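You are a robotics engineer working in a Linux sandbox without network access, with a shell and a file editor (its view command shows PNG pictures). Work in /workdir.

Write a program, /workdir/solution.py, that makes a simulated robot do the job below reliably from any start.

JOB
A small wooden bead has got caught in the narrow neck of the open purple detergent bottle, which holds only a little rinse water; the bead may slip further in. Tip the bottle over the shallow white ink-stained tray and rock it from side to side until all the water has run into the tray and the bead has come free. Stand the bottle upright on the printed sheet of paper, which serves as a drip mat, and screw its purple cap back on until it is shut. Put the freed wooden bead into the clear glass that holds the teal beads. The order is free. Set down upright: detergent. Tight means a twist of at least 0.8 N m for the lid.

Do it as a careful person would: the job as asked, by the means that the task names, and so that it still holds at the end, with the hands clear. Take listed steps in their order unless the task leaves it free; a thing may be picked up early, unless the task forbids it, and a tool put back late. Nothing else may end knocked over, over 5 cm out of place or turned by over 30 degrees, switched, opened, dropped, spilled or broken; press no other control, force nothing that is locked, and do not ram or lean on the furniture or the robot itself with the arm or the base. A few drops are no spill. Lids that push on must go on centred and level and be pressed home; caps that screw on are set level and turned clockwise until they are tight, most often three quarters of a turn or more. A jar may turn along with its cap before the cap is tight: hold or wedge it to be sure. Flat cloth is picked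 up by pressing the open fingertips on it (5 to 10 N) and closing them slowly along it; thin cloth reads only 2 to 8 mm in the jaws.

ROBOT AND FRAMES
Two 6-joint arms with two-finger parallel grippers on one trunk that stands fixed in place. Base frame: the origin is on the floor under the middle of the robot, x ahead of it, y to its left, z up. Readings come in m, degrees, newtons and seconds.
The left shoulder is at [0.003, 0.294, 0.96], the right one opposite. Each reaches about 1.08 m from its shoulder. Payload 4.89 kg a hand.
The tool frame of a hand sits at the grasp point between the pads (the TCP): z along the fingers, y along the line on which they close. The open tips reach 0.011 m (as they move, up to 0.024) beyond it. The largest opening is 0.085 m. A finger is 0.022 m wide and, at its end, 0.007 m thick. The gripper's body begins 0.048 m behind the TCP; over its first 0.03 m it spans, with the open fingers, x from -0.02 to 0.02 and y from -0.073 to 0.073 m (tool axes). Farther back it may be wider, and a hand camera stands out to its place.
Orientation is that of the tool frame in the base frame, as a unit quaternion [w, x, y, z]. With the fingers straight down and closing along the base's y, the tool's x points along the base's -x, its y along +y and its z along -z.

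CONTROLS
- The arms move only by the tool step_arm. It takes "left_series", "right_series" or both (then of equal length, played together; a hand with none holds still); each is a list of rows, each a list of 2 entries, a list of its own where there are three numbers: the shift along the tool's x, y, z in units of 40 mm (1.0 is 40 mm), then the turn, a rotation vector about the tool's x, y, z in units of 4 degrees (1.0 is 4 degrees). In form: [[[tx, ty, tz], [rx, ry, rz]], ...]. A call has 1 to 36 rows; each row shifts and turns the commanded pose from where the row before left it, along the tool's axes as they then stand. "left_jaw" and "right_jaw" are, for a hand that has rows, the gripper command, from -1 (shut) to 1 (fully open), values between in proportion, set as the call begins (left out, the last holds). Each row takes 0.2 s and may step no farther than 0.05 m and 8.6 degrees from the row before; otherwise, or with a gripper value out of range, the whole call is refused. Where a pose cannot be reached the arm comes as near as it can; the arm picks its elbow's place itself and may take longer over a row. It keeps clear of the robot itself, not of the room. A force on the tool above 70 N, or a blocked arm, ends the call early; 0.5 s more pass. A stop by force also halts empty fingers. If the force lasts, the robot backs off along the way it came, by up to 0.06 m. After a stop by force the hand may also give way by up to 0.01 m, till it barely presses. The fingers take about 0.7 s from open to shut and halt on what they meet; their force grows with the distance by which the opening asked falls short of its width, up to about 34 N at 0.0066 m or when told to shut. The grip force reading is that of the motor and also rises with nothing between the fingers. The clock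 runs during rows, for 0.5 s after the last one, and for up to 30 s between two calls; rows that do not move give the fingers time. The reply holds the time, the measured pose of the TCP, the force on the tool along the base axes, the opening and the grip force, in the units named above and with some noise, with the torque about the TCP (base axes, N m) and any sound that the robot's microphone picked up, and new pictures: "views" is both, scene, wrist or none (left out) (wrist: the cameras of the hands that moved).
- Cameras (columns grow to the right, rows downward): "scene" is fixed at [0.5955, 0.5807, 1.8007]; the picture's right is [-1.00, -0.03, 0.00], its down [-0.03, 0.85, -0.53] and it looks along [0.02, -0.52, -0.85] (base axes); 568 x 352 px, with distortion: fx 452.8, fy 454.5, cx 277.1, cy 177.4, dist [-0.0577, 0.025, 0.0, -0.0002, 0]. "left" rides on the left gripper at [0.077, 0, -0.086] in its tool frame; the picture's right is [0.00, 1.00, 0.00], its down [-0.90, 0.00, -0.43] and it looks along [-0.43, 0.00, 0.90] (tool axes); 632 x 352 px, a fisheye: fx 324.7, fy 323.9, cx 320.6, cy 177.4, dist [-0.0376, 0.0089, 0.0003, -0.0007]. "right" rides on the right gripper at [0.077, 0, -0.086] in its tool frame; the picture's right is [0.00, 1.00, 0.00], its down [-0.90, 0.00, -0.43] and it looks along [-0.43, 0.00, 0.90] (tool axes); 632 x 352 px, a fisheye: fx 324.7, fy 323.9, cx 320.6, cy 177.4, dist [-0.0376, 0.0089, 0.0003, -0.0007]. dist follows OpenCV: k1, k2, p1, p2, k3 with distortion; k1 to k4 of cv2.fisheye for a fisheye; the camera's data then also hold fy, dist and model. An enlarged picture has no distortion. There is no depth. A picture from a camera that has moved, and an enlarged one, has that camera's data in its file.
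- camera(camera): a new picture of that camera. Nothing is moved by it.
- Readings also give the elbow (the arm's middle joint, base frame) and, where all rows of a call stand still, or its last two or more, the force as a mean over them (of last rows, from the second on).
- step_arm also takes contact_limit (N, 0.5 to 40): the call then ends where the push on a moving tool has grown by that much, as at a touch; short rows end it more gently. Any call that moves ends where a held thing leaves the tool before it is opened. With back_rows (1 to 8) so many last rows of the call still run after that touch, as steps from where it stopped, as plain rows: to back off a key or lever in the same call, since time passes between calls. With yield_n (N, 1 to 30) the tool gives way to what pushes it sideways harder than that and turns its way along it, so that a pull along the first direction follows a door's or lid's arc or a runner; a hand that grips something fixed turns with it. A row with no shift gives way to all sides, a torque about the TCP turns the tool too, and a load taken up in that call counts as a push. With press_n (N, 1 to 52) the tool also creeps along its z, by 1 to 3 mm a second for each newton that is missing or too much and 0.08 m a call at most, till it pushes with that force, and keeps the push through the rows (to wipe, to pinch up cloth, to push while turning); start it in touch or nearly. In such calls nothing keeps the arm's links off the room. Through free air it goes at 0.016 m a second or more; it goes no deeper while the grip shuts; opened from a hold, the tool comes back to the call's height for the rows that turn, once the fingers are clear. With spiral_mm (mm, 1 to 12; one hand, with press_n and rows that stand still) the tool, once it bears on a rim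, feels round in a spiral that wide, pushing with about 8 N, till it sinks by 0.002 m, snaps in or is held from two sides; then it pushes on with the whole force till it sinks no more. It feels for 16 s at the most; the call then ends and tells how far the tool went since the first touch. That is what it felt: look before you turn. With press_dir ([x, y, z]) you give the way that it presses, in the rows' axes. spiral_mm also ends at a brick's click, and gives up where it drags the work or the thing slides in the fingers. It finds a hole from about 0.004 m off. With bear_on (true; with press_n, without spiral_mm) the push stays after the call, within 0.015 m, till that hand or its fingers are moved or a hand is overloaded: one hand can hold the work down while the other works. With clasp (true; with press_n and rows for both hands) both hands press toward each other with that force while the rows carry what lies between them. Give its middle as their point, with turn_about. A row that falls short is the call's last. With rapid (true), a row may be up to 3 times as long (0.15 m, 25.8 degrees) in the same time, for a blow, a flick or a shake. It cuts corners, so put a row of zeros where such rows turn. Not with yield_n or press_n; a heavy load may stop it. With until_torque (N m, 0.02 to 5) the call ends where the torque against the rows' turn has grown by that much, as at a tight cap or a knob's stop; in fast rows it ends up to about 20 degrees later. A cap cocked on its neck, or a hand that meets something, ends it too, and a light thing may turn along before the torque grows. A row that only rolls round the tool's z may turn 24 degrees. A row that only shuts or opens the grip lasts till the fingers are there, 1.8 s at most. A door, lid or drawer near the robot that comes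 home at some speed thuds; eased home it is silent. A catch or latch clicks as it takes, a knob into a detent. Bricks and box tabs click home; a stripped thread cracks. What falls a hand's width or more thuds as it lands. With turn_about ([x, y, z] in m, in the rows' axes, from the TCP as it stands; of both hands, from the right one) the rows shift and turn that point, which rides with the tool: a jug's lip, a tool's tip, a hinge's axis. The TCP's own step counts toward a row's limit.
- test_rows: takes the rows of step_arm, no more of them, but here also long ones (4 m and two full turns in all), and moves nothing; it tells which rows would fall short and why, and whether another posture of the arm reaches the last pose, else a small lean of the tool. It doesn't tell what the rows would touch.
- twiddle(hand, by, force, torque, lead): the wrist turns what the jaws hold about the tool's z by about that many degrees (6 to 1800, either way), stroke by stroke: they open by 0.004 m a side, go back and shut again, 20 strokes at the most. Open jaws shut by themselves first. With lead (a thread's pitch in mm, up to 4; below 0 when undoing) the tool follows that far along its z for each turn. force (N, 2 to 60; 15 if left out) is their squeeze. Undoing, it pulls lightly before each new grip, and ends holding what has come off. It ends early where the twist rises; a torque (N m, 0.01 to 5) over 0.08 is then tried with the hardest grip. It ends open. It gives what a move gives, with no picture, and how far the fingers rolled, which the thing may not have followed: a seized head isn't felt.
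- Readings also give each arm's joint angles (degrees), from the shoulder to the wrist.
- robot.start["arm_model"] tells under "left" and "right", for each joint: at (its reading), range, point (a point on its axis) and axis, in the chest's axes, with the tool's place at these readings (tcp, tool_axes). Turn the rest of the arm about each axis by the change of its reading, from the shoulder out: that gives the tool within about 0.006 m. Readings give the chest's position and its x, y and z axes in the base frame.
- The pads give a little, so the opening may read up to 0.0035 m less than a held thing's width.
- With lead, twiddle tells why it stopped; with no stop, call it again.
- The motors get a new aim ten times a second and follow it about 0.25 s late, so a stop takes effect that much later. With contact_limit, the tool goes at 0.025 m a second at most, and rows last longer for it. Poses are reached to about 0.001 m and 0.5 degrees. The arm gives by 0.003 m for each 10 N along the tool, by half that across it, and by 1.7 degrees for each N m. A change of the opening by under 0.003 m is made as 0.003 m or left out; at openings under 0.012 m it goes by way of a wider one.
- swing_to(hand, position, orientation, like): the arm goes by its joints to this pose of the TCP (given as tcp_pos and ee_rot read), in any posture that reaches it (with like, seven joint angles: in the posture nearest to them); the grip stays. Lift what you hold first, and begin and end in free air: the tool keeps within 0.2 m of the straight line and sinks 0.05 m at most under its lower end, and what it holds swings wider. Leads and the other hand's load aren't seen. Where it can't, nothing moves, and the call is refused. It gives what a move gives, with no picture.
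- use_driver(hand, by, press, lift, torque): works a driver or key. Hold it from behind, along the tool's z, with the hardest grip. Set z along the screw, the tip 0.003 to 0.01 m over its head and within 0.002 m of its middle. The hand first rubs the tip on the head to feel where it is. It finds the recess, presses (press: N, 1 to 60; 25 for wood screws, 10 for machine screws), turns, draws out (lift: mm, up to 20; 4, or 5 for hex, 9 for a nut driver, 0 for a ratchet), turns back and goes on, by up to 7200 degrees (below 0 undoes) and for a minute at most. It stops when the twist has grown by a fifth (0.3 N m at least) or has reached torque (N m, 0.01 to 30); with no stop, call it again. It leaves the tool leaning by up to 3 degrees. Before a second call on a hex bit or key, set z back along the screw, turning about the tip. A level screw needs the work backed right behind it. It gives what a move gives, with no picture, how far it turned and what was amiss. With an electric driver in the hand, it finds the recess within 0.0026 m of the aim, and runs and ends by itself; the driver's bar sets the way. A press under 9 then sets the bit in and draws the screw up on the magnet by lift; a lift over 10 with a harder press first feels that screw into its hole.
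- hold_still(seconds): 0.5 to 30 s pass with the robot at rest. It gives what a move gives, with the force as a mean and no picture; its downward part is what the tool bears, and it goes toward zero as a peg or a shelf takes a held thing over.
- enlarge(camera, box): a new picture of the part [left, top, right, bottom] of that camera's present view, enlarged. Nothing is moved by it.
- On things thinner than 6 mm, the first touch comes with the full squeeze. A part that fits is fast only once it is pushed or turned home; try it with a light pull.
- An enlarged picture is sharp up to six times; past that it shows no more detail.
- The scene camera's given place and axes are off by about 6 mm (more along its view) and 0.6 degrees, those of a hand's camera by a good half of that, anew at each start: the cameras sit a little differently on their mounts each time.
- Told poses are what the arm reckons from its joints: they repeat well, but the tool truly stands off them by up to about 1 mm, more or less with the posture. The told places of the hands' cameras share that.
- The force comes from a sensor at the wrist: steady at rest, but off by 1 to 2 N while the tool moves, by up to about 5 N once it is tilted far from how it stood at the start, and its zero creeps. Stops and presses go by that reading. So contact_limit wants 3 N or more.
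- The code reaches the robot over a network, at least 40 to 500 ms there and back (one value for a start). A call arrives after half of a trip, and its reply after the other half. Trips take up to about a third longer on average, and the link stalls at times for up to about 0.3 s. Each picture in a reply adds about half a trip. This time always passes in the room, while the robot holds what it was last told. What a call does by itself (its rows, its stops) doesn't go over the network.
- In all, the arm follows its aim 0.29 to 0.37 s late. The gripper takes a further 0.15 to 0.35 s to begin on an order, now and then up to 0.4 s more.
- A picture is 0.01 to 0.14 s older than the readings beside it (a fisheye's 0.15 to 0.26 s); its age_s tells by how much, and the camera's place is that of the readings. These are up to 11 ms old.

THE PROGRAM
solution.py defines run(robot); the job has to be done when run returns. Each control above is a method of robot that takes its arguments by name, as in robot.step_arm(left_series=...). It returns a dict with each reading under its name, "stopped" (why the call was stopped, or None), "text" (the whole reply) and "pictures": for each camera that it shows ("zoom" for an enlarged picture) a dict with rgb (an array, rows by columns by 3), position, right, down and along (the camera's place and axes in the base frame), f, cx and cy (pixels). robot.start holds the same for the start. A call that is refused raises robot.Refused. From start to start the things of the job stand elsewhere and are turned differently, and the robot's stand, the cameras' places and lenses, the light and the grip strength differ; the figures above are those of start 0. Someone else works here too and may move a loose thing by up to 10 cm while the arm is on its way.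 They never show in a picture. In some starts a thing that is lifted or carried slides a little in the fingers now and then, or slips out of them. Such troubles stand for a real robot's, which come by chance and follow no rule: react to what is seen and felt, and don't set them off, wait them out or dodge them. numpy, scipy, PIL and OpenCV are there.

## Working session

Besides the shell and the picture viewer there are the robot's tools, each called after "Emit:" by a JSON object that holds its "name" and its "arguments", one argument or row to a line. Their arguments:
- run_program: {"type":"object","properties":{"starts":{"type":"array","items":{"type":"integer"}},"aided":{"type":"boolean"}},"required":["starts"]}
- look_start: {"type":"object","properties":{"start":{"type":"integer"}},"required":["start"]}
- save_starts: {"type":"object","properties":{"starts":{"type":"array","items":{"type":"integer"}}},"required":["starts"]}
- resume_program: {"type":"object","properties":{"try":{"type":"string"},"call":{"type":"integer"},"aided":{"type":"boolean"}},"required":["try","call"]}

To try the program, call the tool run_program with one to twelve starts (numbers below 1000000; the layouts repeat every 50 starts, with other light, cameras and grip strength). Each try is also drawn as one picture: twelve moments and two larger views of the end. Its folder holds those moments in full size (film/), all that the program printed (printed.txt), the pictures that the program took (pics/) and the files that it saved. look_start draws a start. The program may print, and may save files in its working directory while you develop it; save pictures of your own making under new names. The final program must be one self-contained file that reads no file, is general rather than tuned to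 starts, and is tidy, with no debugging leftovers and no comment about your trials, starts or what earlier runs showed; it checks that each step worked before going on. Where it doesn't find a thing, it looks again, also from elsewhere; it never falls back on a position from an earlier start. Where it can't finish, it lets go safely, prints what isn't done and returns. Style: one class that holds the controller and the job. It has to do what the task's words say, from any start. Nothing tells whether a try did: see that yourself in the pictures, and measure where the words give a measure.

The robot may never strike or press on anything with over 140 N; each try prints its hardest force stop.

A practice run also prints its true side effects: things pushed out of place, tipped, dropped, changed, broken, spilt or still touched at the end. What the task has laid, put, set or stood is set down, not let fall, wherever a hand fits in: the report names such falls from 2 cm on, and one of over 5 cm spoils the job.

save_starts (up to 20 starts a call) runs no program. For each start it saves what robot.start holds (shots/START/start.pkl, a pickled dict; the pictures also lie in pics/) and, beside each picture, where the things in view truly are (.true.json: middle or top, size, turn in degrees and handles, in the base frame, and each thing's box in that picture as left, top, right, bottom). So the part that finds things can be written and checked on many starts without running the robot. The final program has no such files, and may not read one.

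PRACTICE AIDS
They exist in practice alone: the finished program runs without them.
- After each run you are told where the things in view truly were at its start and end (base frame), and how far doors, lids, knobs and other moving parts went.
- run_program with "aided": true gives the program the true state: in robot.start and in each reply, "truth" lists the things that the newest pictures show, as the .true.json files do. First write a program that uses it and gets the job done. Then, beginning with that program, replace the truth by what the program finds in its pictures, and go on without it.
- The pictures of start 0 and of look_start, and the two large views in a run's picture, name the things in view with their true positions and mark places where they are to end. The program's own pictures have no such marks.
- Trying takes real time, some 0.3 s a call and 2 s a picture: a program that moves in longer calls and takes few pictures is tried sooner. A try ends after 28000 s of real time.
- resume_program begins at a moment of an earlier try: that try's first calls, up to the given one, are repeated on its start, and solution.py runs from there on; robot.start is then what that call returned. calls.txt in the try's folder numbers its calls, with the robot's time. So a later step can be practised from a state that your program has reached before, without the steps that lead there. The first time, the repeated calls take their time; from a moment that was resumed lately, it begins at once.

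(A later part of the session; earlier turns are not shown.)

```bash
cd /workdir; cat src/a_geometry.py
```

```text
"""Empty the detergent bottle into the tray, cap it, stand it on the paper, and put the bead into the glass.

The right hand holds the bottle by its handle. The left hand turns the bottle by its neck where the handle
faces away, screws the cap on and moves the bead. Poses are 4 x 4 matrices; lengths are m, angles degrees.
"""
import contextlib
import itertools

import cv2
import numpy as np
from scipy import ndimage, optimize
from scipy.spatial.transform import Rotation

# ---------------------------------------------------------------- sizes of the things

DESK_Z = 0.74
RIM_Z, RIM_R, SPOUT_Z = 0.25, 0.025, 0.283      # the bottle's rim, and the height at which its neck ends
HANDLE_X, HANDLE_Z, HANDLE_WIDTH = 0.07, 0.157, 0.024
NECK_WIDTH = 0.052
CAP_R, CAP_H, CAP_GRIP_Z, CAP_SHUT_Z = 0.029, 0.04, 0.026, 0.247
TRAY_HALF, TRAY_CORNER, TRAY_H, TRAY_FLOOR = (0.07, 0.05), 0.02, 0.016, 0.004
GLASS_R, GLASS_H, GLASS_FILL = 0.04, 0.092, 0.018
PAPER_HALF = (0.14, 0.108)
BEAD_R = 0.009
OPEN = 0.085

# Blocks with rounded upright edges in each thing's own frame: x0, x1, y0, y1, z0, z1, corner radius.
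# The desk's frame lies at its front left corner, x along the front edge; the bottle's x points to its handle.
BLOCKS = {
    'desk': [(0, 1.6, 0, 0.8, -0.1, 0, 0)],
    'furniture': [(0.395, 1.25, 0.397, 0.8, 0, 0.14, 0),        # monitor riser
                  (0.58, 1.25, 0.435, 0.8, 0, 0.16, 0),         # monitor foot
                  (0.305, 1.4, 0.513, 0.8, 0, 1.0, 0),          # monitor
                  (0.08, 0.295, 0.455, 0.8, 0, 0.1, 0),         # box
                  (1.08, 1.6, 0.2, 0.8, 0, 0.8, 0),             # lamp
                  (0.7, 1.6, -1.3, -0.5, -0.7, 0.25, 0),        # chair
                  (-1.4, -0.05, 0.165, 0.8, -0.1, 0.03, 0),     # side table
                  (-1.2, -0.52, 0.22, 0.58, 0, 0.36, 0),        # sewing machine
                  (-1.4, 1.6, 0.78, 0.9, 0, 1.5, 0)],           # wall
    'robot': [(-0.16, 0.16, -0.58, 0.58, 0, 0.8, 0), (-0.14, -0.05, -0.04, 0.04, 0.8, 2.0, 0)],
    'bottle': [(-0.083, 0.083, -0.046, 0.046, 0, 0.115, 0.03), (-0.083, 0.03, -0.046, 0.046, 0, 0.225, 0.03),
               (0, 0.08, -0.013, 0.013, 0, 0.22, 0.01), (-0.03, 0.03, -0.03, 0.03, 0, 0.292, 0.03)],
    'cap': [(-CAP_R, CAP_R, -CAP_R, CAP_R, 0, CAP_H, CAP_R)],
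    'tray': [(-TRAY_HALF[0], TRAY_HALF[0], -TRAY_HALF[1], TRAY_HALF[1], 0, TRAY_H, TRAY_CORNER)],
    'glass': [(-GLASS_R, GLASS_R, -GLASS_R, GLASS_R, 0, GLASS_H, GLASS_R)],
}

# ---------------------------------------------------------------- poses


def shifted(x=0.0, y=0.0, z=0.0):
    offset = np.stack(np.broadcast_arrays(x, y, z), -1)
    pose = np.tile(np.eye(4), offset.shape[:-1] + (1, 1))
    pose[..., :3, 3] = offset
    return pose


def turned(axis, degrees):
    angle = np.radians(degrees)
    i, j = {'x': (1, 2), 'y': (2, 0), 'z': (0, 1)}[axis]
    pose = np.tile(np.eye(4), np.shape(angle) + (1, 1))
    pose[..., i, i] = pose[..., j, j] = np.cos(angle)
    pose[..., j, i], pose[..., i, j] = np.sin(angle), -np.sin(angle)
    return pose


def standing(x, y, yaw=0.0, lift=0.0):
    """Pose of a thing that stands on the desk, or hangs upright above it."""
    return shifted(x, y, DESK_Z + lift) @ turned('z', yaw)


def pointing(heading, pitch):
    """Tool orientation: the fingers point along heading, pitched down, with the camera above or beyond them."""
    return turned('z', heading) @ turned('y', np.add(pitch, 90)) @ turned('z', 180)


def apply(pose, points):
    return np.asarray(points, float) @ np.swapaxes(pose[..., :3, :3], -1, -2) + pose[..., None, :3, 3]


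def place(pose):
    return pose[..., :3, 3]


def yaw_of(pose):
    return np.degrees(np.arctan2(pose[..., 1, 0], pose[..., 0, 0]))


def upright(pose):
    return pose[..., 2, 2] > 0.7


def wrapped(degrees):
    return (degrees + 180) % 360 - 180


def unit(vector):
    return vector / np.linalg.norm(vector, axis=-1, keepdims=True)


def grid(*axes):
    """All combinations of the given values, as one flat array for each axis."""
    return [values.ravel() for values in np.meshgrid(*axes, indexing='ij')]


def between(first, last, share):
    """Poses on the straight way from first to last."""
    share = np.asarray(share)[..., None]
    turn = Rotation.from_matrix(first[:3, :3].T @ last[..., :3, :3]).as_rotvec()
    poses = shifted(*(place(first) + share * (place(last) - place(first))).T)
    poses[..., :3, :3] = first[:3, :3] @ Rotation.from_rotvec(share * turn).as_matrix()
    return poses


def turn_between(first, last):
    return np.degrees(Rotation.from_matrix(first[:3, :3].T @ last[..., :3, :3]).magnitude())


def steps_of(path):
    """Shift (m) and rotation vector (degrees) from each pose to the next, in the axes of the former."""
    steps = np.linalg.inv(path[:-1]) @ path[1:]
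    return place(steps), Rotation.from_matrix(steps[:, :3, :3]).as_rotvec(degrees=True)


def oval(x0, x1, half_y, z, power=2.0, count=24):
    """Points on a level superellipse."""
    angle = np.linspace(0, 2 * np.pi, count, endpoint=False)
    x, y = (np.sign(wave) * np.abs(wave) ** (2 / power) for wave in (np.cos(angle), np.sin(angle)))
    return np.stack([(x0 + x1) / 2 + x * (x1 - x0) / 2, y * half_y, np.full(count, z)], 1)


def circle(radius, z, count=24):
    return oval(-radius, radius, radius, z, count=count)


def beside(blocks, points):
    """Signed level distance from each point to each block."""
    x0, x1, y0, y1, _, _, corner = np.transpose(blocks)
    x = np.abs(points[..., 0, None] - (x0 + x1) / 2) - (x1 - x0) / 2 + corner
    y = np.abs(points[..., 1, None] - (y0 + y1) / 2) - (y1 - y0) / 2 + corner
    return np.hypot(np.maximum(x, 0), np.maximum(y, 0)) + np.minimum(np.maximum(x, y), 0) - corner


def distance_to(blocks, points):
    """Signed distance from each point to the nearest of some blocks."""
    z0, z1 = np.transpose(blocks)[4:6]
    side, z = beside(blocks, points), np.abs(points[..., 2, None] - (z0 + z1) / 2) - (z1 - z0) / 2
    return (np.hypot(np.maximum(side, 0), np.maximum(z, 0)) + np.minimum(np.maximum(side, z), 0)).min(-1)


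def lift_over(blocks, centres, radii):
    """How far each ball has to rise to lie on top of the blocks below it."""
    square = radii[..., None] ** 2 - np.maximum(beside(blocks, centres), 0) ** 2
    lift = np.transpose(blocks)[5] + np.sqrt(np.maximum(square, 0)) - centres[..., 2, None]
    return np.where(square > 0, lift, -np.inf).max(-1)


# Points on the skin of the things that are carried.
SKINS = {
    'bottle': np.concatenate(
        [oval(-0.083, 0.083, 0.046, z, 3.5, 16) for z in (0, 0.05, 0.1)]
        + [oval(-0.083, 0.03, 0.046, z, 3.5, 12) for z in (0.145, 0.19)]
        + [circle(0.035, 0.224, 8), circle(0.028, 0.255, 8), circle(0.028, SPOUT_Z, 12), [(0.078, 0, 0.21)]]),
    'cap': np.concatenate([circle(CAP_R, z, 8) for z in (0, CAP_H)]),
    'bead': np.zeros((1, 3)),
}

# ---------------------------------------------------------------- the arms (the left mirrors the right)

OTHER = {'left': 'right', 'right': 'left'}
MIRROR = {'left': np.diag([1.0, -1, 1, 1]), 'right': np.eye(4)}
SHOULDER = np.array([0.06, -0.42, 0.96])
UPPER_ARM, FOREARM, WRIST_SIDE, WRIST_OUT, TOOL_LENGTH = 0.425, 0.392, 0.134, 0.1, 0.242
JOINT_LOW = np.array([-168, -93, 9, -65, -160, -174.5])
JOINT_HIGH = np.array([168, 110, 163, 272, 160, 174.5])
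WRIST_SIGN = {'left': 1, 'right': -1}       # the right wrist works folded up, which keeps it off the desk
CAMERA = np.array([[0, -0.9026, -0.4305, 0.077], [1, 0, 0, 0], [0, -0.4305, 0.9026, -0.086], [0, 0, 0, 1]])

# Balls (x, y, z, radius) that cover the links, in the frames of the upper arm, forearm, wrist and tool.
LINK_BALLS = [np.array(balls) for balls in (
    [(0, 0, 0, 0.08)] + [(0, 0.138, z, 0.072) for z in np.linspace(0, UPPER_ARM, 6)],
    [(0, 0.03, 0, 0.07)] + [(0, 0.007, z, 0.052) for z in np.linspace(0.07, FOREARM, 6)],
    [(0, -0.15, 0, 0.052), (0, -0.07, 0, 0.047), (-0.018, 0, 0, 0.052), (0.04, 0, 0, 0.047)],
    [(0, 0, -0.26, 0.052), (0, 0, -0.21, 0.048), (0, 0, -0.165, 0.046), (0, 0, -0.12, 0.044),
     (0.075, -0.016, -0.095, 0.028), (0.075, 0.016, -0.095, 0.028), (-0.04, 0, -0.09, 0.028)])]
LONG_LINKS, BEFORE_HAND, BEFORE_FINGERS = 14, 20, 25        # counts of balls from the shoulder on


def link_frames(hand, joints):
    """Frames of the upper arm, forearm, wrist and tool."""
    q = np.moveaxis(joints, -1, 0)
    upper = shifted(*SHOULDER) @ turned('z', q[0]) @ turned('y', q[1])
    fore = upper @ shifted(z=UPPER_ARM) @ turned('y', q[2])
    wrist = fore @ shifted(0, WRIST_SIDE, FOREARM) @ turned('y', -q[3])
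    tool = wrist @ shifted(WRIST_OUT) @ turned('x', -q[4] - 90) @ turned('z', q[5] + 180) @ shifted(z=TOOL_LENGTH)
    return [MIRROR[hand] @ frame for frame in (upper, fore, wrist, tool @ MIRROR[hand])]


def joints_for(hand, pose):
    """Joint angles that put the tool at pose; NaN where it is out of reach."""
    pose = MIRROR[hand] @ pose @ MIRROR[hand]
    tool_x, tool_z = pose[..., :3, 0], pose[..., :3, 2]
    wrist = place(pose) - TOOL_LENGTH * tool_z - SHOULDER
    with np.errstate(invalid='ignore', divide='ignore'):
        q1 = np.arctan2(wrist[..., 1], wrist[..., 0]) - np.arcsin(WRIST_SIDE / np.hypot(wrist[..., 0], wrist[..., 1]))
        ahead = np.stack([np.cos(q1), np.sin(q1), 0 * q1], -1)
        aside = np.cross([0, 0, 1], ahead)
        q5 = WRIST_SIGN[hand] * np.arccos(np.clip((tool_z * aside).sum(-1), -1, 1))
        out = np.cross(tool_z, aside) / np.sin(q5)[..., None]
        joint = wrist - WRIST_OUT * out
        reach, height = (joint * ahead).sum(-1), joint[..., 2]
        q3 = np.arccos((reach ** 2 + height ** 2 - UPPER_ARM ** 2 - FOREARM ** 2) / (2 * UPPER_ARM * FOREARM))
        q2 = np.arctan2(reach, height) - np.arctan2(FOREARM * np.sin(q3), UPPER_ARM + FOREARM * np.cos(q3))
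        q4 = (q2 + q3 - np.arctan2(-out[..., 2], (out * ahead).sum(-1)) + 1.3) % (2 * np.pi) - 1.3
        q6 = np.arctan2(-(np.cross(out, tool_x) * tool_z).sum(-1), -(out * tool_x).sum(-1))
    return np.degrees(np.stack([q1, q2, q3, q4, q5, q6], -1))


def slack(joints):
    """By how much the joints stay within their ranges and away from a stretched wrist."""
    return np.minimum(np.minimum(joints - JOINT_LOW, JOINT_HIGH - joints).min(-1), np.abs(joints[..., 4]) - 15)


def allowed(joints, spare=4):
    return slack(joints) > spare


def finger_balls(opening):
    side = [(0, opening / 2 + 0.003, 0.006, 0.013), (0, opening / 2 + 0.012, -0.022, 0.018),
            (0, 0.042 + 0.12 * opening, -0.055, 0.024)]
    return np.concatenate([side, np.multiply(side, (1, -1, 1, 1)), [(0, 0, -0.08, 0.038)]])


def arm_balls(hand, joints, opening):
    """Centres and radii of the balls that cover an arm, from the shoulder to the fingers."""
    frames = link_frames(hand, joints)
    groups = list(zip(frames, LINK_BALLS)) + [(frames[3], finger_balls(opening))]
    return (np.concatenate([apply(frame, balls[:, :3]) for frame, balls in groups], -2),
            np.concatenate([balls[:, 3] for _, balls in groups]))


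def gaps(centres, radii, other_centres, other_radii):
    """For each ball, the gap to the nearest of the other balls."""
    square = ((centres ** 2).sum(-1)[..., None] + (other_centres ** 2).sum(-1)[..., None, :]
              - 2 * centres @ np.swapaxes(other_centres, -1, -2))
    return (np.sqrt(np.maximum(square, 0)) - other_radii).min(-1) - radii
```

```bash
cd /workdir; head -c 29000 src/c_control.py
```

```text
# ---------------------------------------------------------------- the controller and the job

STILL = [[0, 0, 0], [0, 0, 0]]
STANDOFF = 0.09
CARRY_LIFT, FALLEN_LIFT = 0.02, 0.08
PAPER_LIFT = 0.08       # so that a bottle that sags in the fingers does not drag the paper along
BEAD_OPENING = 0.03
FINGERTIPS = np.transpose(grid((-0.011, 0.011), (-0.0215, 0.0215), [0.0228]))       # their corners, opened for the bead
HANDLE_GRIP = shifted(HANDLE_X, 0, HANDLE_Z) @ pointing(180, 5)     # the tool in the bottle's frame
SLIDES = np.array([turned('y', pitch) @ shifted(along) @ turned('x', twist)       # of a thing, in the tool's axes
                   for pitch in range(-36, 37, 12) for along in np.arange(-3, 4) * 0.015 for twist in range(-45, 46, 15)])
SURVEY = {'left': shifted(0.44, 0.12, 1.25) @ pointing(45, 52),
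          'right': shifted(0.55, -0.35, 1.17) @ pointing(28, 28)}
PARK = {'left': shifted(0.42, 0.36, 1.15) @ pointing(180, 90), 'right': SURVEY['right']}
CAP_GRIPS = shifted(z=CAP_GRIP_Z) @ pointing(np.arange(0, 360, 15), 90)
CAP_SLANTS = np.array([shifted(z=CAP_H / 2) @ pointing(heading, pitch) @ turned('z', roll) @ shifted(z=-0.008)
                       for heading in range(270, 630, 30) for pitch in (35, 55, 0, -35, -55) for roll in (0, 180)])
ABOVE_NECK = shifted(z=SPOUT_Z + 0.06) @ pointing(0, 90)
WOUND_BACK, TIGHT = 165, 1.0        # the last joint's angle at which screwing begins, and the twist (N m) that ends it
FAR = shifted(z=10)
BEAD_ROLL, POUR_ROLL, ROCK_SWING = 112, 167, 8
ROLLS = np.linspace(0, POUR_ROLL, 31)

# For each thing: the step of the search over the desk, the turns that are tried, and the score that shows it is there.
SEARCHES = {'bottle': (0.02, np.arange(0, 360, 45), 0.42), 'cap': (0.01, [0], 0.5),
            'tray': (0.01, np.arange(0, 180, 10), 0.38), 'paper': (0.018, np.arange(0, 360, 9), 0.55),
            'glass': (0.006, [0], 0.5), 'bead': (0.005, [0], 0.55)}
NEARBY, ANYWHERE = 0.13, 1.3


class Job:
    def __init__(self, robot):
        self.robot = robot
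        self.now = robot.start
        self.at = {'robot': np.eye(4)}                  # where the things that stand were last seen
        self.held = {'left': None, 'right': None}       # name of the held thing, and the tool's pose in its frame
        self.mounts = dict.fromkeys(OTHER, (0.5, place(CAMERA) @ CAMERA[:3, :3]))       # score, offset from the TCP
        self.fallen = set()                             # things that may have ceased to stand upright
        self.emptied = self.capped = False
        self.random = np.random.default_rng(0)

    # ------------------------------------------------------------ readings and moves

    def call(self, control, **arguments):
        try:
            reply = getattr(self.robot, control)(**arguments)
        except self.robot.Refused as refusal:
            raise RuntimeError(f'{control} was refused ({refusal})') from refusal
        if 'left_tcp_pos' in reply:
            self.now = reply
        return reply

    def tool(self, hand):
        pose = shifted(*self.now[hand + '_tcp_pos'])
        pose[:3, :3] = Rotation.from_quat(np.roll(self.now[hand + '_ee_rot'], -1)).as_matrix()
        return pose

    def joints(self, hand):
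        return np.delete(self.now[hand + '_joint angles'], 2)

    def opening(self, hand):
        return self.now[hand + '_grip_width']

    def holds(self, hand):
        return self.opening(hand) > 0.01

    def held_pose(self, hand):
        return self.tool(hand) @ np.linalg.inv(self.held[hand][1])

    def pose_of(self, name):
        """Where a thing is, be it held or standing; None if that is not known."""
        for hand, held in self.held.items():
            if held and held[0] == name:
                return self.held_pose(hand)
        if name == 'cap' and self.capped:
            return self.pose_of('bottle') @ shifted(z=CAP_SHUT_Z)
        return self.at.get(name)

    def play(self, hand, rows, **options):
        """Runs rows; tells why they were stopped, or None."""
        stopped = self.call('step_arm', **{hand + '_series': rows}, **options)['stopped']
        if 'left the tool' in (stopped or ''):
            self.call('hold_still', seconds=1.5)        # the fingers take that long to shut on nothing
        return stopped

    def set_jaws(self, hand, opening):
        self.play(hand, [STILL] * 5, **{hand + '_jaw': 2 * opening / OPEN - 1})

    def follow(self, hand, path, pace=1.0, **options):
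        """Runs along a path of tool poses, easing in and out; tells why it was stopped, or None."""
        path = np.concatenate([[self.tool(hand)], path])
        shifts, turns = steps_of(path)
        effort = np.maximum(np.linalg.norm(shifts, axis=1) / 0.04, np.linalg.norm(turns, axis=1) / 7.5) / pace
        done = np.concatenate([[0], np.cumsum(effort + 1e-9)])
        calls = int(np.ceil(1.5 * done[-1] / 34))
        time = np.linspace(0, 1, max(2, int(np.ceil(1.5 * done[-1] / calls))) + 1)[1:]
        for part in range(calls):
            index = np.interp((part + time ** 2 * (3 - 2 * time)) / calls * done[-1], done, np.arange(len(done)))
            whole = np.minimum(index.astype(int), len(path) - 2)
            aims = [between(path[i], path[i + 1], share) for i, share in zip(whole, index - whole)]
            shifts, turns = steps_of(np.array([self.tool(hand), *aims]))
            rows = [[(shift / 0.04).tolist(), (turn / 4).tolist()] for shift, turn in zip(shifts, turns)]
            stopped = self.play(hand, rows + [STILL], **options)
            if stopped:
                return stopped
            if np.linalg.norm(place(self.tool(hand)) - place(aims[-1])) > 0.012:
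                return 'fell short'
        return None

    def move(self, hand, path, pace=1.0, **options):
        stopped = self.follow(hand, path, pace, **options)
        if stopped:
            raise RuntimeError(f'the {hand} arm was stopped ({stopped})')

    def touch_down(self, hand, depth, force=4.0):
        """Lowers the hand slowly by depth at most; tells whether it met something."""
        rows = [[(self.tool(hand)[2, :3] * -0.002 / 0.04).tolist(), [0, 0, 0]]] * min(36, int(np.ceil(depth / 0.002)))
        return bool(self.play(hand, rows, contact_limit=force))

    # ------------------------------------------------------------ planning

    def over_desk(self, points):
        """How far points lie within the desk's front and left edges."""
        return apply(np.linalg.inv(self.at['desk']), points)[..., :2].min(-1)

    def room_around(self, hand, centres, radii, ignore=(), things=None, other=None):
        """Gap from each ball to the things, and to the other arm in the postures given (else as it stands)."""
        room = np.ones(centres.shape[:-1])
        for name, pose in {**self.at, **(things or {})}.items():
            if name in BLOCKS and name not in ignore:
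                room = np.minimum(room, distance_to(BLOCKS[name], apply(np.linalg.inv(pose), centres)) - radii)
        other = self.joints(OTHER[hand])[None] if other is None else other
        if len(other):
            held = self.held[OTHER[hand]]
            far, far_radii = self.body(OTHER[hand], other, OPEN, held if held and held[0] not in ignore else None)
            room = np.minimum(room, gaps(centres, radii, far.reshape(-1, 3), np.tile(far_radii, len(other))))
        return room

    @staticmethod
    def body(hand, joints, opening, held):
        centres, radii = arm_balls(hand, joints, opening)
        if held:
            skin = apply(link_frames(hand, joints)[3] @ np.linalg.inv(held[1]), SKINS[held[0]])
            centres, radii = np.concatenate([centres, skin], -2), np.concatenate([radii, np.zeros(skin.shape[-2])])
        return centres, radii

    def room(self, hand, poses, touch=(), opening=None, held=None, spare=4, **world):
        """The clearance of an arm at each tool pose, -1 out of reach. The fingers may meet the things in touch."""
        joints = joints_for(hand, poses)
        able = allowed(joints, spare)
        result = np.full(able.shape, -1.0)
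        if able.any():
            held = self.held[hand] if held is None else held
            centres, radii = self.body(hand, joints[able], self.opening(hand) if opening is None else opening, held)
            own = (held[0],) if held else ()
            load = BEFORE_FINGERS + len(finger_balls(0))
            parts = [(slice(BEFORE_FINGERS), own), (slice(BEFORE_FINGERS, load), (*own, *touch)),
                     (slice(load, None), (*own, *touch, 'desk'))]
            rooms = [self.room_around(hand, centres[:, part], radii[part], ignore, **world) for part, ignore in parts]
            rooms.append(0.015 + gaps(centres[:, BEFORE_HAND:], radii[BEFORE_HAND:],
                                      centres[:, :LONG_LINKS], radii[:LONG_LINKS]))
            result[able] = np.concatenate(rooms, 1).min(1)
        return result

    def room_along(self, hand, path, spare, **terms):
        joints = joints_for(hand, path)
        if not allowed(joints, spare).all() or np.abs(np.diff(joints, axis=0)).max() > 30:
            return np.full(len(path), -1.0)
        return self.room(hand, path, spare=spare, **terms)

    def route(self, hand, start, goal, poses_of, bend, margin=0.03, tries=150, **terms):
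        """A clear path between two states: the straight one, else the shortest of some curved ones, else None."""
        ends = poses_of(np.array([start, goal]))
        spare = min(0, slack(joints_for(hand, ends[0])) - 1)
        first, last = self.room(hand, ends, spare=spare, **terms) - 0.003
        t = np.linspace(0, 1, 48)[:, None]
        needed = np.minimum(margin, np.minimum(first + 0.2 * t ** 2, last + 0.2 * (1 - t) ** 2))[:, 0]
        found = []
        for count in range(tries if first > -1 and last > 0 else 0):
            early, late = (bend() * min(1.0, count / 40) for _ in range(2))
            path = poses_of(start + t * (goal - start) + 3 * t * (1 - t) * ((1 - t) * early + t * late))
            if (self.room_along(hand, path, spare, **terms) >= needed).all():
                found.append(path)
                if count == 0 or len(found) == 4:
                    break
        return min(found, key=lambda path: np.linalg.norm(steps_of(path)[0], axis=1).sum()
                   + bool(self.held[hand]) * 5 * max(0, 0.08 - self.over_desk(place(path)).min()), default=None)

    def free_route(self, hand, goal):
        return self.route(hand, self.joints(hand), joints_for(hand, goal), lambda joints: link_frames(hand, joints)[3],
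                          lambda: self.random.normal((0, -25, 0, 0, 0, 0), (20, 20, 25, 25, 20, 30)), tries=300)

    def carry_route(self, hand, held, start, goal, **terms):
        """A low path that takes a held thing from one pose to another, if possible with room for it to slide."""
        def poses_of(states):
            x, y, z, yaw, share = states.T
            poses = between(start, goal, share)
            poses[:, :3, :3] = turned('z', yaw)[:, :3, :3] @ poses[:, :3, :3]
            return shifted(x, y, z) @ poses @ held[1]

        def bend():
            return self.random.uniform((-0.2, -0.2, 0, -40, 0), (0.15, 0.2, rise, 40, 0))

        for margin, rise in ((0.05, 0), (0.03, 0), (0.05, 0.12), (0.05, 0.25), (0.02 if upright(start) else 0.04, 0.25)):
            path = self.route(hand, np.zeros(5), np.eye(5)[4], poses_of, bend, margin, 80, held=held, **terms)
            if path is not None:
                return path
        return None

    def go_to_any(self, hand, poses, cost=0.0):
        """Goes through free air to the cheapest of the poses that has a clear way; tells which."""
        travel = np.abs(joints_for(hand, poses) - self.joints(hand)) @ (1, 1, 1, 0.6, 0.6, 0.3)
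        for index in np.argsort(cost + travel / 100)[:8]:
            path = self.free_route(hand, poses[index])
            if path is not None:
                self.move(hand, path, 0.6 if self.held[hand] else 1.0)
                return index
        raise RuntimeError(f'the {hand} arm has no clear way')

    def park(self, hand):
        self.go_to_any(hand, PARK[hand][None])

    def approach_room(self, hand, grips, name, opening=OPEN, standoff=STANDOFF, **world):
        """Clearance for coming straight at each grip."""
        stations = [grips @ shifted(z=-standoff * share) for share in (0, 0.5, 1)]
        room = np.min([self.room(hand, poses, (name, 'desk'), opening, (), **world) for poses in stations], 0)
        return np.where(np.abs(joints_for(hand, stations[0]) - joints_for(hand, stations[2])).max(-1) < 60, room, -1)

    def bottle_spots(self):
        """Poses in which the bottle stands free on the desk with its handle in the right hand's reach."""
        along, depth, yaw = grid(np.arange(0.16, 1.0, 0.04), np.arange(0.08, 0.34, 0.04), np.arange(150, 290, 15))
        spots = standing(*place(self.at['desk'] @ shifted(along, depth)).T[:2], yaw)
        spots = spots[allowed(joints_for('right', spots @ HANDLE_GRIP))]
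        skin = apply(spots, SKINS['bottle'])
        room = np.min([self.over_desk(skin).min(1), self.room_around('right', skin, 0, ('bottle', 'desk'), other=()).min(1),
                       self.approach_room('right', spots @ HANDLE_GRIP, 'bottle', other=(), things={'bottle': FAR})], 0)
        return spots[room > 0.025], room[room > 0.025]

    def cap_spots(self):
        """Free places for the cap in the left hand's reach; those with room round them, and near to it, come first."""
        spots = self.at['desk'] @ shifted(*grid(np.arange(0.08, 0.7, 0.04), np.arange(0.08, 0.34, 0.04)))
        room = self.room_around('left', place(spots)[:, None], CAP_R, ('cap', 'desk'), other=())[:, 0]
        cost = np.linalg.norm(place(spots) - place(self.pose_of('cap')), axis=1) - 5 * np.minimum(room, 0.1)
        fit = (room > 0.02) & (joints_for('left', spots @ CAP_GRIPS[0] @ shifted(z=-STANDOFF))[:, 2] > 30)
        return spots[fit][np.argsort(cost[fit])]

    # ------------------------------------------------------------ looking

    def look(self, *hands):
        """New pictures from the hands' cameras, whose places are checked against the open fingers that they show."""
        pictures = []
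        for hand in hands:
            picture = prepared(self.call('camera', camera=hand)['pictures'][hand])
            if self.opening(hand) > OPEN - 0.001:
                guesses = self.tool(hand) @ shifted(*grid(*[np.linspace(-0.009, 0.009, 7)] * 3))
                fingers, score = match('fingers', [picture], guesses, 0.003)
                if score > self.mounts[hand][0]:
                    self.mounts[hand] = score, picture['axes'] @ (picture['position'] - place(fingers))
            pictures.append(dict(picture, position=place(self.tool(hand)) + self.mounts[hand][1] @ picture['axes']))
        return pictures

    def purple_shapes(self, name):
        """The shape in which the bottle or the cap shows, and the pose of the other one if that shows apart."""
        other = 'cap' if name == 'bottle' else 'bottle'
        if name == 'bottle' and self.capped:
            return 'capped', {}
        return name, {} if self.pose_of(other) is None else {other: self.pose_of(other)}

    def inside(self, name, poses):
        """Whether poses lie over the inside of the tray or the glass."""
        return beside(BLOCKS[name], place(np.linalg.inv(self.at[name]) @ poses))[..., 0] < 0

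    def sighting(self, name, pictures, reach):
        """The pose on the desk, within reach of a thing's last place, at which it shows best; and its score."""
        step, turns, _ = SEARCHES[name]
        offsets = step * np.arange(-np.ceil(reach / step), np.ceil(reach / step) + 1)
        x, y, _ = middle_of(name, self.at.get(name, self.at['desk']))
        poses = standing(*grid(x + offsets, y + offsets))
        on_desk = place(np.linalg.inv(self.at['desk']) @ poses)[:, :2]
        poses = poses[((on_desk > 0.03) & (on_desk < (1.15, 0.45))).all(1) | (name == 'bead' and self.inside('tray', poses))]
        if not len(poses):
            return None, 0
        if name == 'bead':
            poses[:, 2, 3] += BEAD_R + TRAY_FLOOR * self.inside('tray', poses) + GLASS_FILL * self.inside('glass', poses)
        turns = turned('z', turns)
        if name in self.fallen:
            turns = np.concatenate([turns, *(turned('z', yaw) @ LYING[name] for yaw in range(0, 360, 30))])
        poses = poses @ turns[:, None]
        if name not in HEIGHTS:
            fits = [match(name, pictures, poses.reshape(-1, 4, 4), step)]
            if name in LEVERS and name in self.at:
                fits.append(match(name, pictures, self.at[name][None], step))
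            return max(fits, key=lambda fit: fit[1])
        shape, others = self.purple_shapes(name)
        scores = np.array([purple_scores(shape, pictures, alike, others).sum(0) for alike in poses])
        guesses = poses[np.arange(len(turns)), scores.argmax(1)][np.argsort(-scores.max(1))][:32]
        if name == 'bottle' and name in self.at:
            guesses = [*guesses, self.at[name]]
        if scores.max() < 0.3:
            return None, 0
        if name == 'cap' and name in self.fallen:
            return fit_fallen_cap(pictures, guesses, others, self.at.get(name, np.eye(4)))
        return fit_purple(shape, pictures, guesses, others)

    def locate(self, name, pictures, reach=NEARBY):
        """Notes where a thing stands; tells whether the pictures show it."""
        pose, score = self.sighting(name, pictures, reach)
        if score > SEARCHES[name][2]:
            self.at[name] = pose
        return score > SEARCHES[name][2]

    def has_moved(self, name, pictures, in_view=1.0):
        """Whether a thing, of which a share is in view, clearly shows at another place than before, which is noted."""
        pose, score = self.sighting(name, pictures, NEARBY)
        moved = (score > in_view * SEARCHES[name][2] and np.linalg.norm(place(pose) - place(self.at[name])) > 0.015
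                 and (name in HEIGHTS or score > self.sighting(name, pictures, 0.001)[1] + 0.1))
        if moved:
            self.at[name] = pose
        return moved

    def look_round(self, pictures):
        """Keeps up with the small things on the desk, which the arms have to go round."""
        for name in ('tray', 'glass', 'cap'):
            if name in self.at:
                self.has_moved(name, pictures)

    def check_grip(self, hand, pictures, stands=False):
        """Notes how the held thing lies in the fingers now; tells whether the pictures show that."""
        (name, grip), enough = self.held[hand], 0.5
        pose, tool, (shape, others) = self.held_pose(hand), self.tool(hand), self.purple_shapes(name)
        if stands:
            pose, score = fit_purple(shape, pictures, [standing(*place(pose)[:2], yaw_of(pose))], others)
        else:
            pose, score = fit_purple(shape, pictures, [pose], others, tool)
        if score < enough:
            x, z = grid((-0.015, 0, 0.015), (-0.015, 0, 0.015) if name == 'bottle' else (0.008, 0.018, 0.028))
            near = tool @ shifted(x, 0, z) @ np.linalg.inv(tool) @ pose
            far = likeliest(shape, pictures, tool @ SLIDES @ np.linalg.inv(grip)) if name == 'bottle' else []
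            slid = fit_purple(shape, pictures, [*far, *near], others, tool)
            (pose, score), enough = slid if slid[1] > score + 0.1 else (pose, score), 0.25
        if score > enough:
            self.held[hand] = name, np.linalg.inv(pose) @ tool
        return score > enough

    def view(self, name, target, distance, pitch, other=None, then=None, away=False):
        """Puts the left camera where it sees target, clear of the right arm's postures; with away, somewhere new."""
        heading, steep, roll, far = grid(np.arange(0, 360, 30), (45, 60, 75, 88), (0, 90, 180, 270), (1.0, 1.25, 1.55))
        eyes = shifted(*target) @ pointing(heading, steep) @ shifted(z=-distance * far) @ turned('z', roll)
        poses = eyes @ turned('x', -10) @ np.linalg.inv(CAMERA)
        sight = target + (place(eyes) - target)[:, None] * np.linspace(0.15, 1, 9)[:, None]
        free = self.room_around('left', sight, 0, (name, 'desk'), other=other if then is None else then).min(1)
        cost = 100 * np.maximum(0.07 - free, 0) + np.abs(steep - pitch) / 15 + 4 * (far - 1)
        if away:
            near = np.linalg.norm(place(eyes) - place(self.tool('left') @ CAMERA), axis=1) < 0.4 * distance
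            cost += 10 * near + self.random.uniform(0, 2, len(cost))
        clear = np.minimum(self.room('left', poses), self.room('left', poses, other=other)) > 0.045
        if not clear.any():
            raise RuntimeError(f'no view of the {name}')
        self.go_to_any('left', poses[clear], cost[clear])

    def search(self, name, distance, pitch, **postures):
        """Gets a good view of a thing with the left camera, trying other sides and the whole desk if need be."""
        misses = 0 if name in self.at else 2
        for _ in range(10):
            if misses < 2:
                target, far = middle_of(name, self.at[name]), distance
            else:
                target, far = place(self.at['desk'] @ shifted(0.8 - 0.3 * ((misses - 2) % 3), 0.2)), max(distance, 0.45)
            self.view(name, target, far, pitch, away=misses > 0, **postures)
            pictures = self.look('left')
            if not self.locate(name, pictures, ANYWHERE if misses else NEARBY):
                misses += 1
            elif misses > 1 or np.linalg.norm((middle_of(name, self.at[name]) - target)[:2]) > 0.08:
                misses = 0
            else:
                return pictures
        self.fallen |= {name} & set(LYING)
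        raise RuntimeError(f'the {name} is nowhere to be seen')
```

```bash
cd /workdir; sed -n 1,340p src/e_job.py
```

```text
    # ------------------------------------------------------------ taking hold and letting go

    def reach_for(self, hand, name, grip, opening=OPEN):
        """Goes to stand off a grip on a thing and looks again; tells whether the thing is still there."""
        planned = self.at[name] @ grip
        self.set_jaws(hand, opening)
        self.go_to_any(hand, (planned @ shifted(z=-STANDOFF))[None])
        if not self.locate(name, self.look(*sorted({hand, 'left'}))):
            return False
        shift, turn = steps_of(np.array([planned, self.at[name] @ grip]))
        return np.linalg.norm(shift) < 0.015 and np.linalg.norm(turn) < 10

    def close_on(self, hand, name, grip, width):
        """Moves in from the standoff and grips; tells whether the fingers hold something of that width."""
        pose, opening = self.pose_of(name), min(self.opening(hand), OPEN)
        goal = pose @ grip
        back = goal @ shifted(z=place(np.linalg.inv(goal) @ self.tool(hand))[2])
        if not self.follow(hand, [back, goal @ shifted(z=-0.03)], 0.4) and not self.follow(
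                hand, [goal], 0.15, contact_limit=8):
            self.set_jaws(hand, 0)
            if abs(self.opening(hand) - width) < 0.006:
                self.held[hand] = name, np.linalg.inv(pose) @ self.tool(hand)
                self.at.pop(name, None)
                return True
            self.set_jaws(hand, opening)
        self.move(hand, [back], 0.4)
        return False

    def let_go(self, hand, opening=OPEN, standoff=STANDOFF):
        """Opens the fingers and draws them back."""
        name, pose = self.held[hand][0], self.held_pose(hand)
        self.held[hand] = None
        if name != 'cap' or not self.capped:
            lies = self.holds(hand) and name in LYING and not upright(pose)
            self.at[name] = pose if lies else standing(*middle_of(name, pose)[:2], yaw_of(pose))
            if name in LYING and not self.holds(hand):
                self.fallen.add(name)
        self.set_jaws(hand, opening)
        self.move(hand, [self.tool(hand) @ shifted(z=-standoff)], 0.4)

    def hovering(self, hand, lift=CARRY_LIFT):
        """The tool's pose that holds the thing in a hand upright above the desk."""
        pose = self.held_pose(hand)
        return standing(*place(pose)[:2], yaw_of(pose), lift) @ self.held[hand][1]

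    def set_down(self, hand, opening=OPEN):
        """Sets the held thing on the desk below the hand."""
        if self.held[hand][0] == 'bottle' and (hand == 'right' or 'bottle' in self.fallen):
            self.check_grip(hand, self.look(hand))
        if upright(self.held_pose(hand)):
            self.follow(hand, [self.hovering(hand)], 0.15, contact_limit=8)
        if not self.touch_down(hand, CARRY_LIFT + 0.015):
            raise RuntimeError(f'the {self.held[hand][0]} did not meet the desk')
        self.let_go(hand, opening)

    def plan_transfer(self, hand, name, spots, costs, width, opening, grips, grip_costs):
        """The cheapest grip and spot with which a hand can move a thing; None if there are none."""
        def room_at(poses, **world):
            fingers = self.room(hand, poses, (name,), opening, (), **world)
            return np.where(fingers > 0.002, self.approach_room(hand, poses, name, opening, **world), -1)

        room = room_at(self.at[name] @ grips)
        start = shifted(z=CARRY_LIFT if upright(self.at[name]) else FALLEN_LIFT) @ self.at[name]
        lifted = shifted(z=CARRY_LIFT)
        grips, cost = grips[room > 0.004], costs[:, None] + (grip_costs + 150 * np.maximum(0.025 - room, 0))[room > 0.004]
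        for share in np.linspace(0, 1, 5):
            joints = joints_for(hand, between(start, lifted @ spots, share)[:, None] @ grips)
            cost[~(allowed(joints, 6) & (joints[..., 2] > 18 + 12 * share))] = np.inf
        spot, grip = np.unravel_index(np.argsort(cost, axis=None)[:min(np.isfinite(cost).sum(), 4000)], cost.shape)
        able = room_at(spots[spot] @ grips[grip], things={name: FAR}) > 0.012
        for spot, grip in list(zip(spots[spot[able]], grips[grip[able]]))[:60]:
            if (room_at((spot @ grip)[None], things={name: spot}) > 0.005
                    and self.carry_route(hand, (name, grip), start, lifted @ spot, opening=width) is not None):
                return grip, spot
        return None

    def transfer(self, name, spots, costs, *holds):
        """Tries to move a thing to one of the spots, by whichever hand and way of holding; tells if there was a way."""
        if self.held['left']:
            raise RuntimeError(f'no hand is free for the {name}')
        for (width, opening, grips, grip_costs), hand in itertools.product(holds, ('left', 'right')):
            self.park(OTHER[hand])
            plan = self.plan_transfer(hand, name, spots, costs, width, opening, grips, grip_costs)
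            if plan:
                break
        else:
            return False
        grip, spot = plan
        if self.reach_for(hand, name, grip, opening) and self.close_on(hand, name, grip, width):
            lift = CARRY_LIFT if upright(self.held_pose(hand)) else FALLEN_LIFT
            self.move(hand, [shifted(z=lift) @ self.tool(hand)], 0.15)
            if name == 'bottle' and name in self.fallen:
                self.check_grip(hand, self.look(hand))
            path = self.carry_route(hand, self.held[hand], self.held_pose(hand), shifted(z=CARRY_LIFT) @ spot)
            self.move(hand, [shifted(z=CARRY_LIFT - lift) @ self.tool(hand)] if path is None else path, 0.5)
            self.set_down(hand, opening)
        if hand == 'right':
            self.park(hand)
        return True

    # ------------------------------------------------------------ handling the bottle

    def turn_bottle(self):
        """Stands the bottle with its handle toward the right hand; a fallen one is best held aslant by the handle."""
        bottle = self.at['bottle']
        spots, room = self.bottle_spots()
        costs = (6 * np.linalg.norm(place(spots) - place(bottle), axis=1) + turn_between(bottle, spots) / 150
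                 + np.abs(joints_for('right', spots @ HANDLE_GRIP)[:, 4] + 90) / 100 + 40 * np.maximum(0.05 - room, 0))
        heading, pitch, roll = grid(np.arange(0, 360, 15), (0, 18, 35, 55, 70), (0, 180))
        grips = shifted(z=RIM_Z + 0.008) @ pointing(heading, pitch) @ turned('z', roll) @ shifted(z=-0.003)
        neck = 2 * CAP_R if self.capped else NECK_WIDTH, OPEN, grips, np.abs(pitch - 55) / 30
        heading, pitch, roll = grid((125, 138, 180, 222, 235), (5, 25), (0, 180))
        grips = shifted(HANDLE_LINE[1, 0], 0, HANDLE_Z) @ pointing(heading, pitch) @ turned('z', roll) @ shifted(z=-0.003)
        handle = HANDLE_WIDTH, 0.046, grips, pitch / 30
        if not self.transfer('bottle', spots, costs, *((neck, handle) if upright(bottle) else (handle, neck))):
            raise RuntimeError('no way to move the bottle')

    def grip_handle(self):
        """The right hand takes the bottle by its handle where it was last seen; tells whether that worked."""
        if (self.approach_room('right', (self.at['bottle'] @ HANDLE_GRIP)[None], 'bottle') < 0.012
                or not self.reach_for('right', 'bottle', HANDLE_GRIP)
                or not self.close_on('right', 'bottle', HANDLE_GRIP, HANDLE_WIDTH)):
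            return False
        pictures = self.look('left', 'right')
        self.check_grip('right', pictures, stands=True)
        self.look_round(pictures[:1])
        return True

    def take_handle(self):
        """Finds the bottle, turns its handle into reach if need be, and takes it while the left camera looks on."""
        for _ in range(8):
            way = joints_for('right', self.at['bottle'] @ HANDLE_GRIP @ shifted(z=np.array([0, -STANDOFF])))
            self.look_round(self.search('bottle', 0.36, 70, other=np.vstack([way[allowed(way)], self.joints('right')])))
            if (not upright(self.at['bottle'])
                    or self.approach_room('right', (self.at['bottle'] @ HANDLE_GRIP)[None], 'bottle', other=()) < 0.015):
                self.turn_bottle()
            elif self.grip_handle():
                return
        raise RuntimeError('could not take the bottle by its handle')

    def lift_bottle(self, lift=CARRY_LIFT):
        """Lifts the bottle till it hangs upright at that height, however it slides in the fingers."""
        for _ in range(4):
            goal = self.hovering('right', lift)
            self.make_way(goal[None], place(goal))
            self.move('right', [goal], 0.15)
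            self.check_grip('right', self.look('right'))
            if apply(self.held_pose('right'), SKINS['bottle'])[:, 2].min() > DESK_Z + lift - 0.007:
                return
        raise RuntimeError('the bottle keeps sliding in the fingers')

    def make_way(self, path, target):
        """Takes the left arm out of the right one's path, if possible to where it can look on."""
        if self.room('right', path, spare=0).min() < min(0.02, self.room('right', path, spare=0, other=()).min()):
            try:
                self.view('desk', target, 0.5, 55, joints_for('right', path))
            except RuntimeError:
                self.park('left')

    def carry_to_any(self, spots, lift=CARRY_LIFT):
        """The right hand carries the bottle to the first spot that it has a way to; tells whether there was one."""
        for spot in spots:
            path = self.carry_route('right', self.held['right'], self.held_pose('right'), shifted(z=lift) @ spot, other=())
            if path is not None:
                self.make_way(path[::-4], place(spot))
                self.move('right', path, 0.5)
                return True
        return False

    def stand_bottle(self, *needs):
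        """The right hand stands the bottle on a free spot of the desk that meets as many of the needs as it can."""
        spots, room = self.bottle_spots()
        cost = (2 * np.linalg.norm(place(spots) - place(self.held_pose('right')), axis=1) + 40 * np.maximum(0.05 - room, 0)
                + np.abs(joints_for('right', spots @ HANDLE_GRIP)[:, 4] + 90) / 100)
        if self.can_cap in needs:
            cost += np.maximum(45 - np.nan_to_num(joints_for('left', spots @ ABOVE_NECK)[:, 2]), 0) / 20
        for count in range(len(needs), -1, -1):
            if self.carry_to_any(spot for spot in spots[np.argsort(cost)] if all(need(spot) for need in reversed(needs[:count]))):
                self.set_down('right')
                self.park('right')
                return
        raise RuntimeError('no free place to stand the bottle')

    # ------------------------------------------------------------ emptying the bottle

    def tipped(self, course, roll, swing, height):
        """Tool poses with the bottle rolled over by roll and swung about its spout, which is at height over the desk.

        course is the tray's middle, the hand's heading, the side that it rolls to, and how far it points down.
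        Upright, the bottle is beside the tray; the spout comes over the tray before it points down.
        """
        middle, heading, side, pitch = course
        roll, swing = np.broadcast_arrays(roll, swing)
        lean = np.interp(roll, (0, 70, 115, 155), (0, pitch, pitch, 10))
        bottle = turned('z', heading + 180 + swing) @ turned('y', -lean) @ turned('x', side * roll) @ shifted(z=-SPOUT_Z)
        short = np.interp(roll, (0, 45, 75, 105, 140), (0.18, 0.065, 0.025, 0.02, 0))
        spout = middle - short[:, None] * turned('z', heading + 90 * side)[:2, 0]
        return shifted(*spout.T, DESK_Z + height) @ bottle @ self.held['right'][1]

    def spout_heights(self, course):
        """For each of the rolls, the least height of the spout that keeps the hand and the bottle off the things."""
        skin = apply(np.linalg.inv(self.held['right'][1]), SKINS['bottle'])
        balls = np.concatenate([LINK_BALLS[3], finger_balls(HANDLE_WIDTH), np.pad(skin, ((0, 0), (0, 1)))])
        heights, sag = np.zeros(len(ROLLS)), np.interp(ROLLS, (50, 90), (0.03, 0))[:, None]
        for swing in (0, -ROCK_SWING, ROCK_SWING):
            centres = apply(self.tipped(course, ROLLS, swing * (ROLLS > BEAD_ROLL - 6), 0), balls[:, :3])
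            for name, margin in (('desk', 0.016 + sag / 7), ('furniture', 0.02), ('tray', 0.016 + sag),
                                 ('glass', 0.02 + sag), ('cap', 0.02 + sag)):
                lift = lift_over(BLOCKS[name], apply(np.linalg.inv(self.at[name]), centres), balls[:, 3] + margin)
                heights = np.maximum(heights, lift.max(1))
        for index in range(len(ROLLS) - 2, -1, -1):
            heights[index] = max(heights[index], heights[index + 1] - 0.012)
        for index in range(1, len(ROLLS)):
            heights[index] = max(heights[index], heights[index - 1] - 0.03)
        return heights

    def pour_poses(self, course, roll, swing=0.0):
        return self.tipped(course, roll, swing, np.interp(roll, ROLLS, self.spout_heights(course)))

    def plan_pour(self):
        """The course that pours from lowest, with the bottle well over the desk; and the path to its start."""
        options, middle, grip = [], place(self.at['tray'])[:2], self.held['right'][1]
        for heading, side, pitch in zip(*grid(np.arange(-30, 120, 10), (-1, 1), (3, 12, 25, 40))):
            course = middle, heading, side, pitch
            if not allowed(joints_for('right', self.tipped(course, ROLLS[15:], 0, 0.08))).all():
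                continue
            rolled = self.pour_poses(course, ROLLS)
            rocked = self.pour_poses(course, *grid((BEAD_ROLL, POUR_ROLL - 10), (-ROCK_SWING, ROCK_SWING)))
            if min(self.room_along('right', rolled, 8, other=()).min(), self.room('right', rocked, other=()).min()) > 0.012:
                lengthwise = abs(np.sin(np.radians(heading - yaw_of(self.at['tray']))))
                height = np.interp((0, 103, 135, 150), ROLLS, self.spout_heights(course)) @ (0.1, 0.5, 0.25, 0.25)
                brink = max(0, 0.1 - self.over_desk(middle_of('bottle', rolled @ np.linalg.inv(grip))).min())
                options.append((height + 0.25 * brink - 0.006 * lengthwise, len(options), course))
        for _, _, course in sorted(options)[:12]:
            start = self.pour_poses(course, [0.0])[0] @ np.linalg.inv(grip)
            path = self.carry_route('right', self.held['right'], self.held_pose('right'), start, other=())
            if path is not None:
                return course, path
        raise RuntimeError('no room to tip the bottle over the tray')

    def tip(self, course, roll, pace):
        """Rolls the bottle on from where it is."""
        rolls = np.linspace(0, POUR_ROLL, 168)
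        alike = (self.tipped(course, rolls, 0, 0)[:, :3, :3] * self.tool('right')[:3, :3]).sum((1, 2))
        self.move('right', self.pour_poses(course, np.linspace(rolls[alike.argmax()], roll, 24)), pace)

    def check_aim(self, course):
        """Makes sure that the tray is still in its place, and that the bottle has not slid too far to go on."""
        pictures, held = self.look('left', 'right'), self.held['right']
        if self.has_moved('tray', pictures[:1]):
            raise RuntimeError('the tray has been moved')
        seen = self.check_grip('right', pictures[1:])
        slide = apply(HANDLE_GRIP @ np.linalg.inv(self.held['right'][1]), SKINS['bottle']) - SKINS['bottle']
        if (not seen or np.linalg.norm(slide, axis=1).mean() > 0.03
                or self.room_along('right', self.pour_poses(course, ROLLS), 0).min() < 0):
            self.held['right'] = held       # so that the hand goes back the way it came
            raise RuntimeError('the bottle has slid in the fingers')

    def pour(self):
        """Tips the held bottle over the tray and rocks it, first for the bead and then for the water."""
        course, path = self.plan_pour()
        poses = np.concatenate([path[::8], self.pour_poses(course, np.linspace(0, POUR_ROLL, 6))])
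        self.view('tray', place(self.at['tray']), 0.42, 60, joints_for('right', poses),
                  joints_for('right', self.pour_poses(course, (70, BEAD_ROLL))))
        self.check_aim(course)
        self.move('right', path, 0.5)
        wave, swell = np.sin(np.linspace(0, 4 * np.pi, 49)), np.sin(np.linspace(0, 2 * np.pi, 49)) ** 2
        try:
            for roll, pace in ((70, 0.6), (90, 0.4), (BEAD_ROLL, 0.2), (126, 0.2), (145, 0.2), (POUR_ROLL, 0.2)):
                self.check_aim(course)
                self.tip(course, roll, pace)
                if roll == BEAD_ROLL:
                    self.move('right', self.pour_poses(course, BEAD_ROLL, ROCK_SWING * wave), 0.5)
            self.move('right', self.pour_poses(course, POUR_ROLL - 25 * swell, ROCK_SWING * wave), 0.7)
            self.emptied = True
        finally:
            if self.holds('right'):
                self.tip(course, 0, 0.55)
                self.check_grip('right', self.look('right'))

    def empty_bottle(self):
        if not self.emptied:
            self.search('tray', 0.35, 75)
            self.take_handle()
            self.lift_bottle()
            self.pour()
            self.stand_bottle(self.can_fetch_cap, self.can_cap)
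        try:
            self.at.setdefault('bead', self.at['tray'])
            self.search('bead', 0.25, 85)
        except RuntimeError:
            self.emptied = False        # the bead may still be in the bottle
            raise

    # ------------------------------------------------------------ capping

    def can_fetch_cap(self, spot):
        """Whether, with the bottle at spot, the left hand can get at the cap and the right one at the handle."""
        return (self.approach_room('right', (spot @ HANDLE_GRIP)[None], 'bottle', other=(), things={'bottle': spot}) > 0.018
                and self.ways_to_cap(CAP_GRIPS, spot) >= 4)

    def can_cap(self, spot):
        """Whether the left hand can work from above on a bottle that the right hand holds at spot."""
        world = {'things': {'bottle': spot}, 'other': joints_for('right', spot @ HANDLE_GRIP)[None]}
        return (allowed(world['other']) and joints_for('left', spot @ ABOVE_NECK)[2] > 22 and np.sort(
            self.room('left', spot @ shifted(z=RIM_Z) @ CAP_GRIPS, ('bottle', 'cap'), OPEN, (), **world))[2] > 0.012)

    def make_sure(self, *needs):
        """Stands the bottle elsewhere unless its place meets the first of the needs."""
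        if not needs[0](self.at['bottle']):
            self.take_handle()
            self.lift_bottle()
            self.stand_bottle(*needs)

    def take_cap(self):
        for _ in range(6):
            self.search('cap', 0.3, 80)
            room = self.approach_room('left', self.at['cap'] @ CAP_GRIPS, 'cap')
            roll = np.abs(joints_for('left', self.at['cap'] @ CAP_GRIPS)[:, 5] - WOUND_BACK / 2)
            grip = CAP_GRIPS[np.argmax(np.where(room > 0, np.minimum(room, 0.04) - roll / 1e4, -1))]
            if room.max() > 0.008 and self.reach_for('left', 'cap', grip) and self.close_on('left', 'cap', grip, 2 * CAP_R):
                return
        raise RuntimeError('could not pick up the cap')

    def carry_cap(self):
        """Carries the cap low over the desk toward the bottle, and lifts it where it is far from the desk's edges."""
        self.move('left', [self.hovering('left')], 0.4)
        start, grip = self.held_pose('left'), self.held['left'][1]
        spots = (self.cap_spots()[:, None] @ turned('z', np.arange(0, 360, 30))).reshape(-1, 4, 4)
        rising = shifted(z=np.linspace(CARRY_LIFT, SPOUT_Z + 0.025, 8))[:, None] @ spots
        room, wound = self.room('left', rising @ grip, ('desk',)).min(0), joints_for('left', spots @ grip)[:, 5]
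        cost = (np.linalg.norm(place(spots) - place(self.at['bottle']), axis=1) + (WOUND_BACK - wound) / 1000
                + 5 * np.maximum(0.2 - self.over_desk(place(spots)), 0) + 15 * np.maximum(0.04 - room, 0))
        able = np.flatnonzero((room > 0.02) & (np.abs(wound - self.joints('left')[5]) < 150))
        for index in able[np.argsort(cost[able])][:6]:
            path = self.carry_route('left', self.held['left'], start, rising[0, index], touch=('desk',))
            if path is not None:
                self.move('left', path, 0.5)
                self.move('left', rising[:, index] @ grip, 0.6)
                return
```

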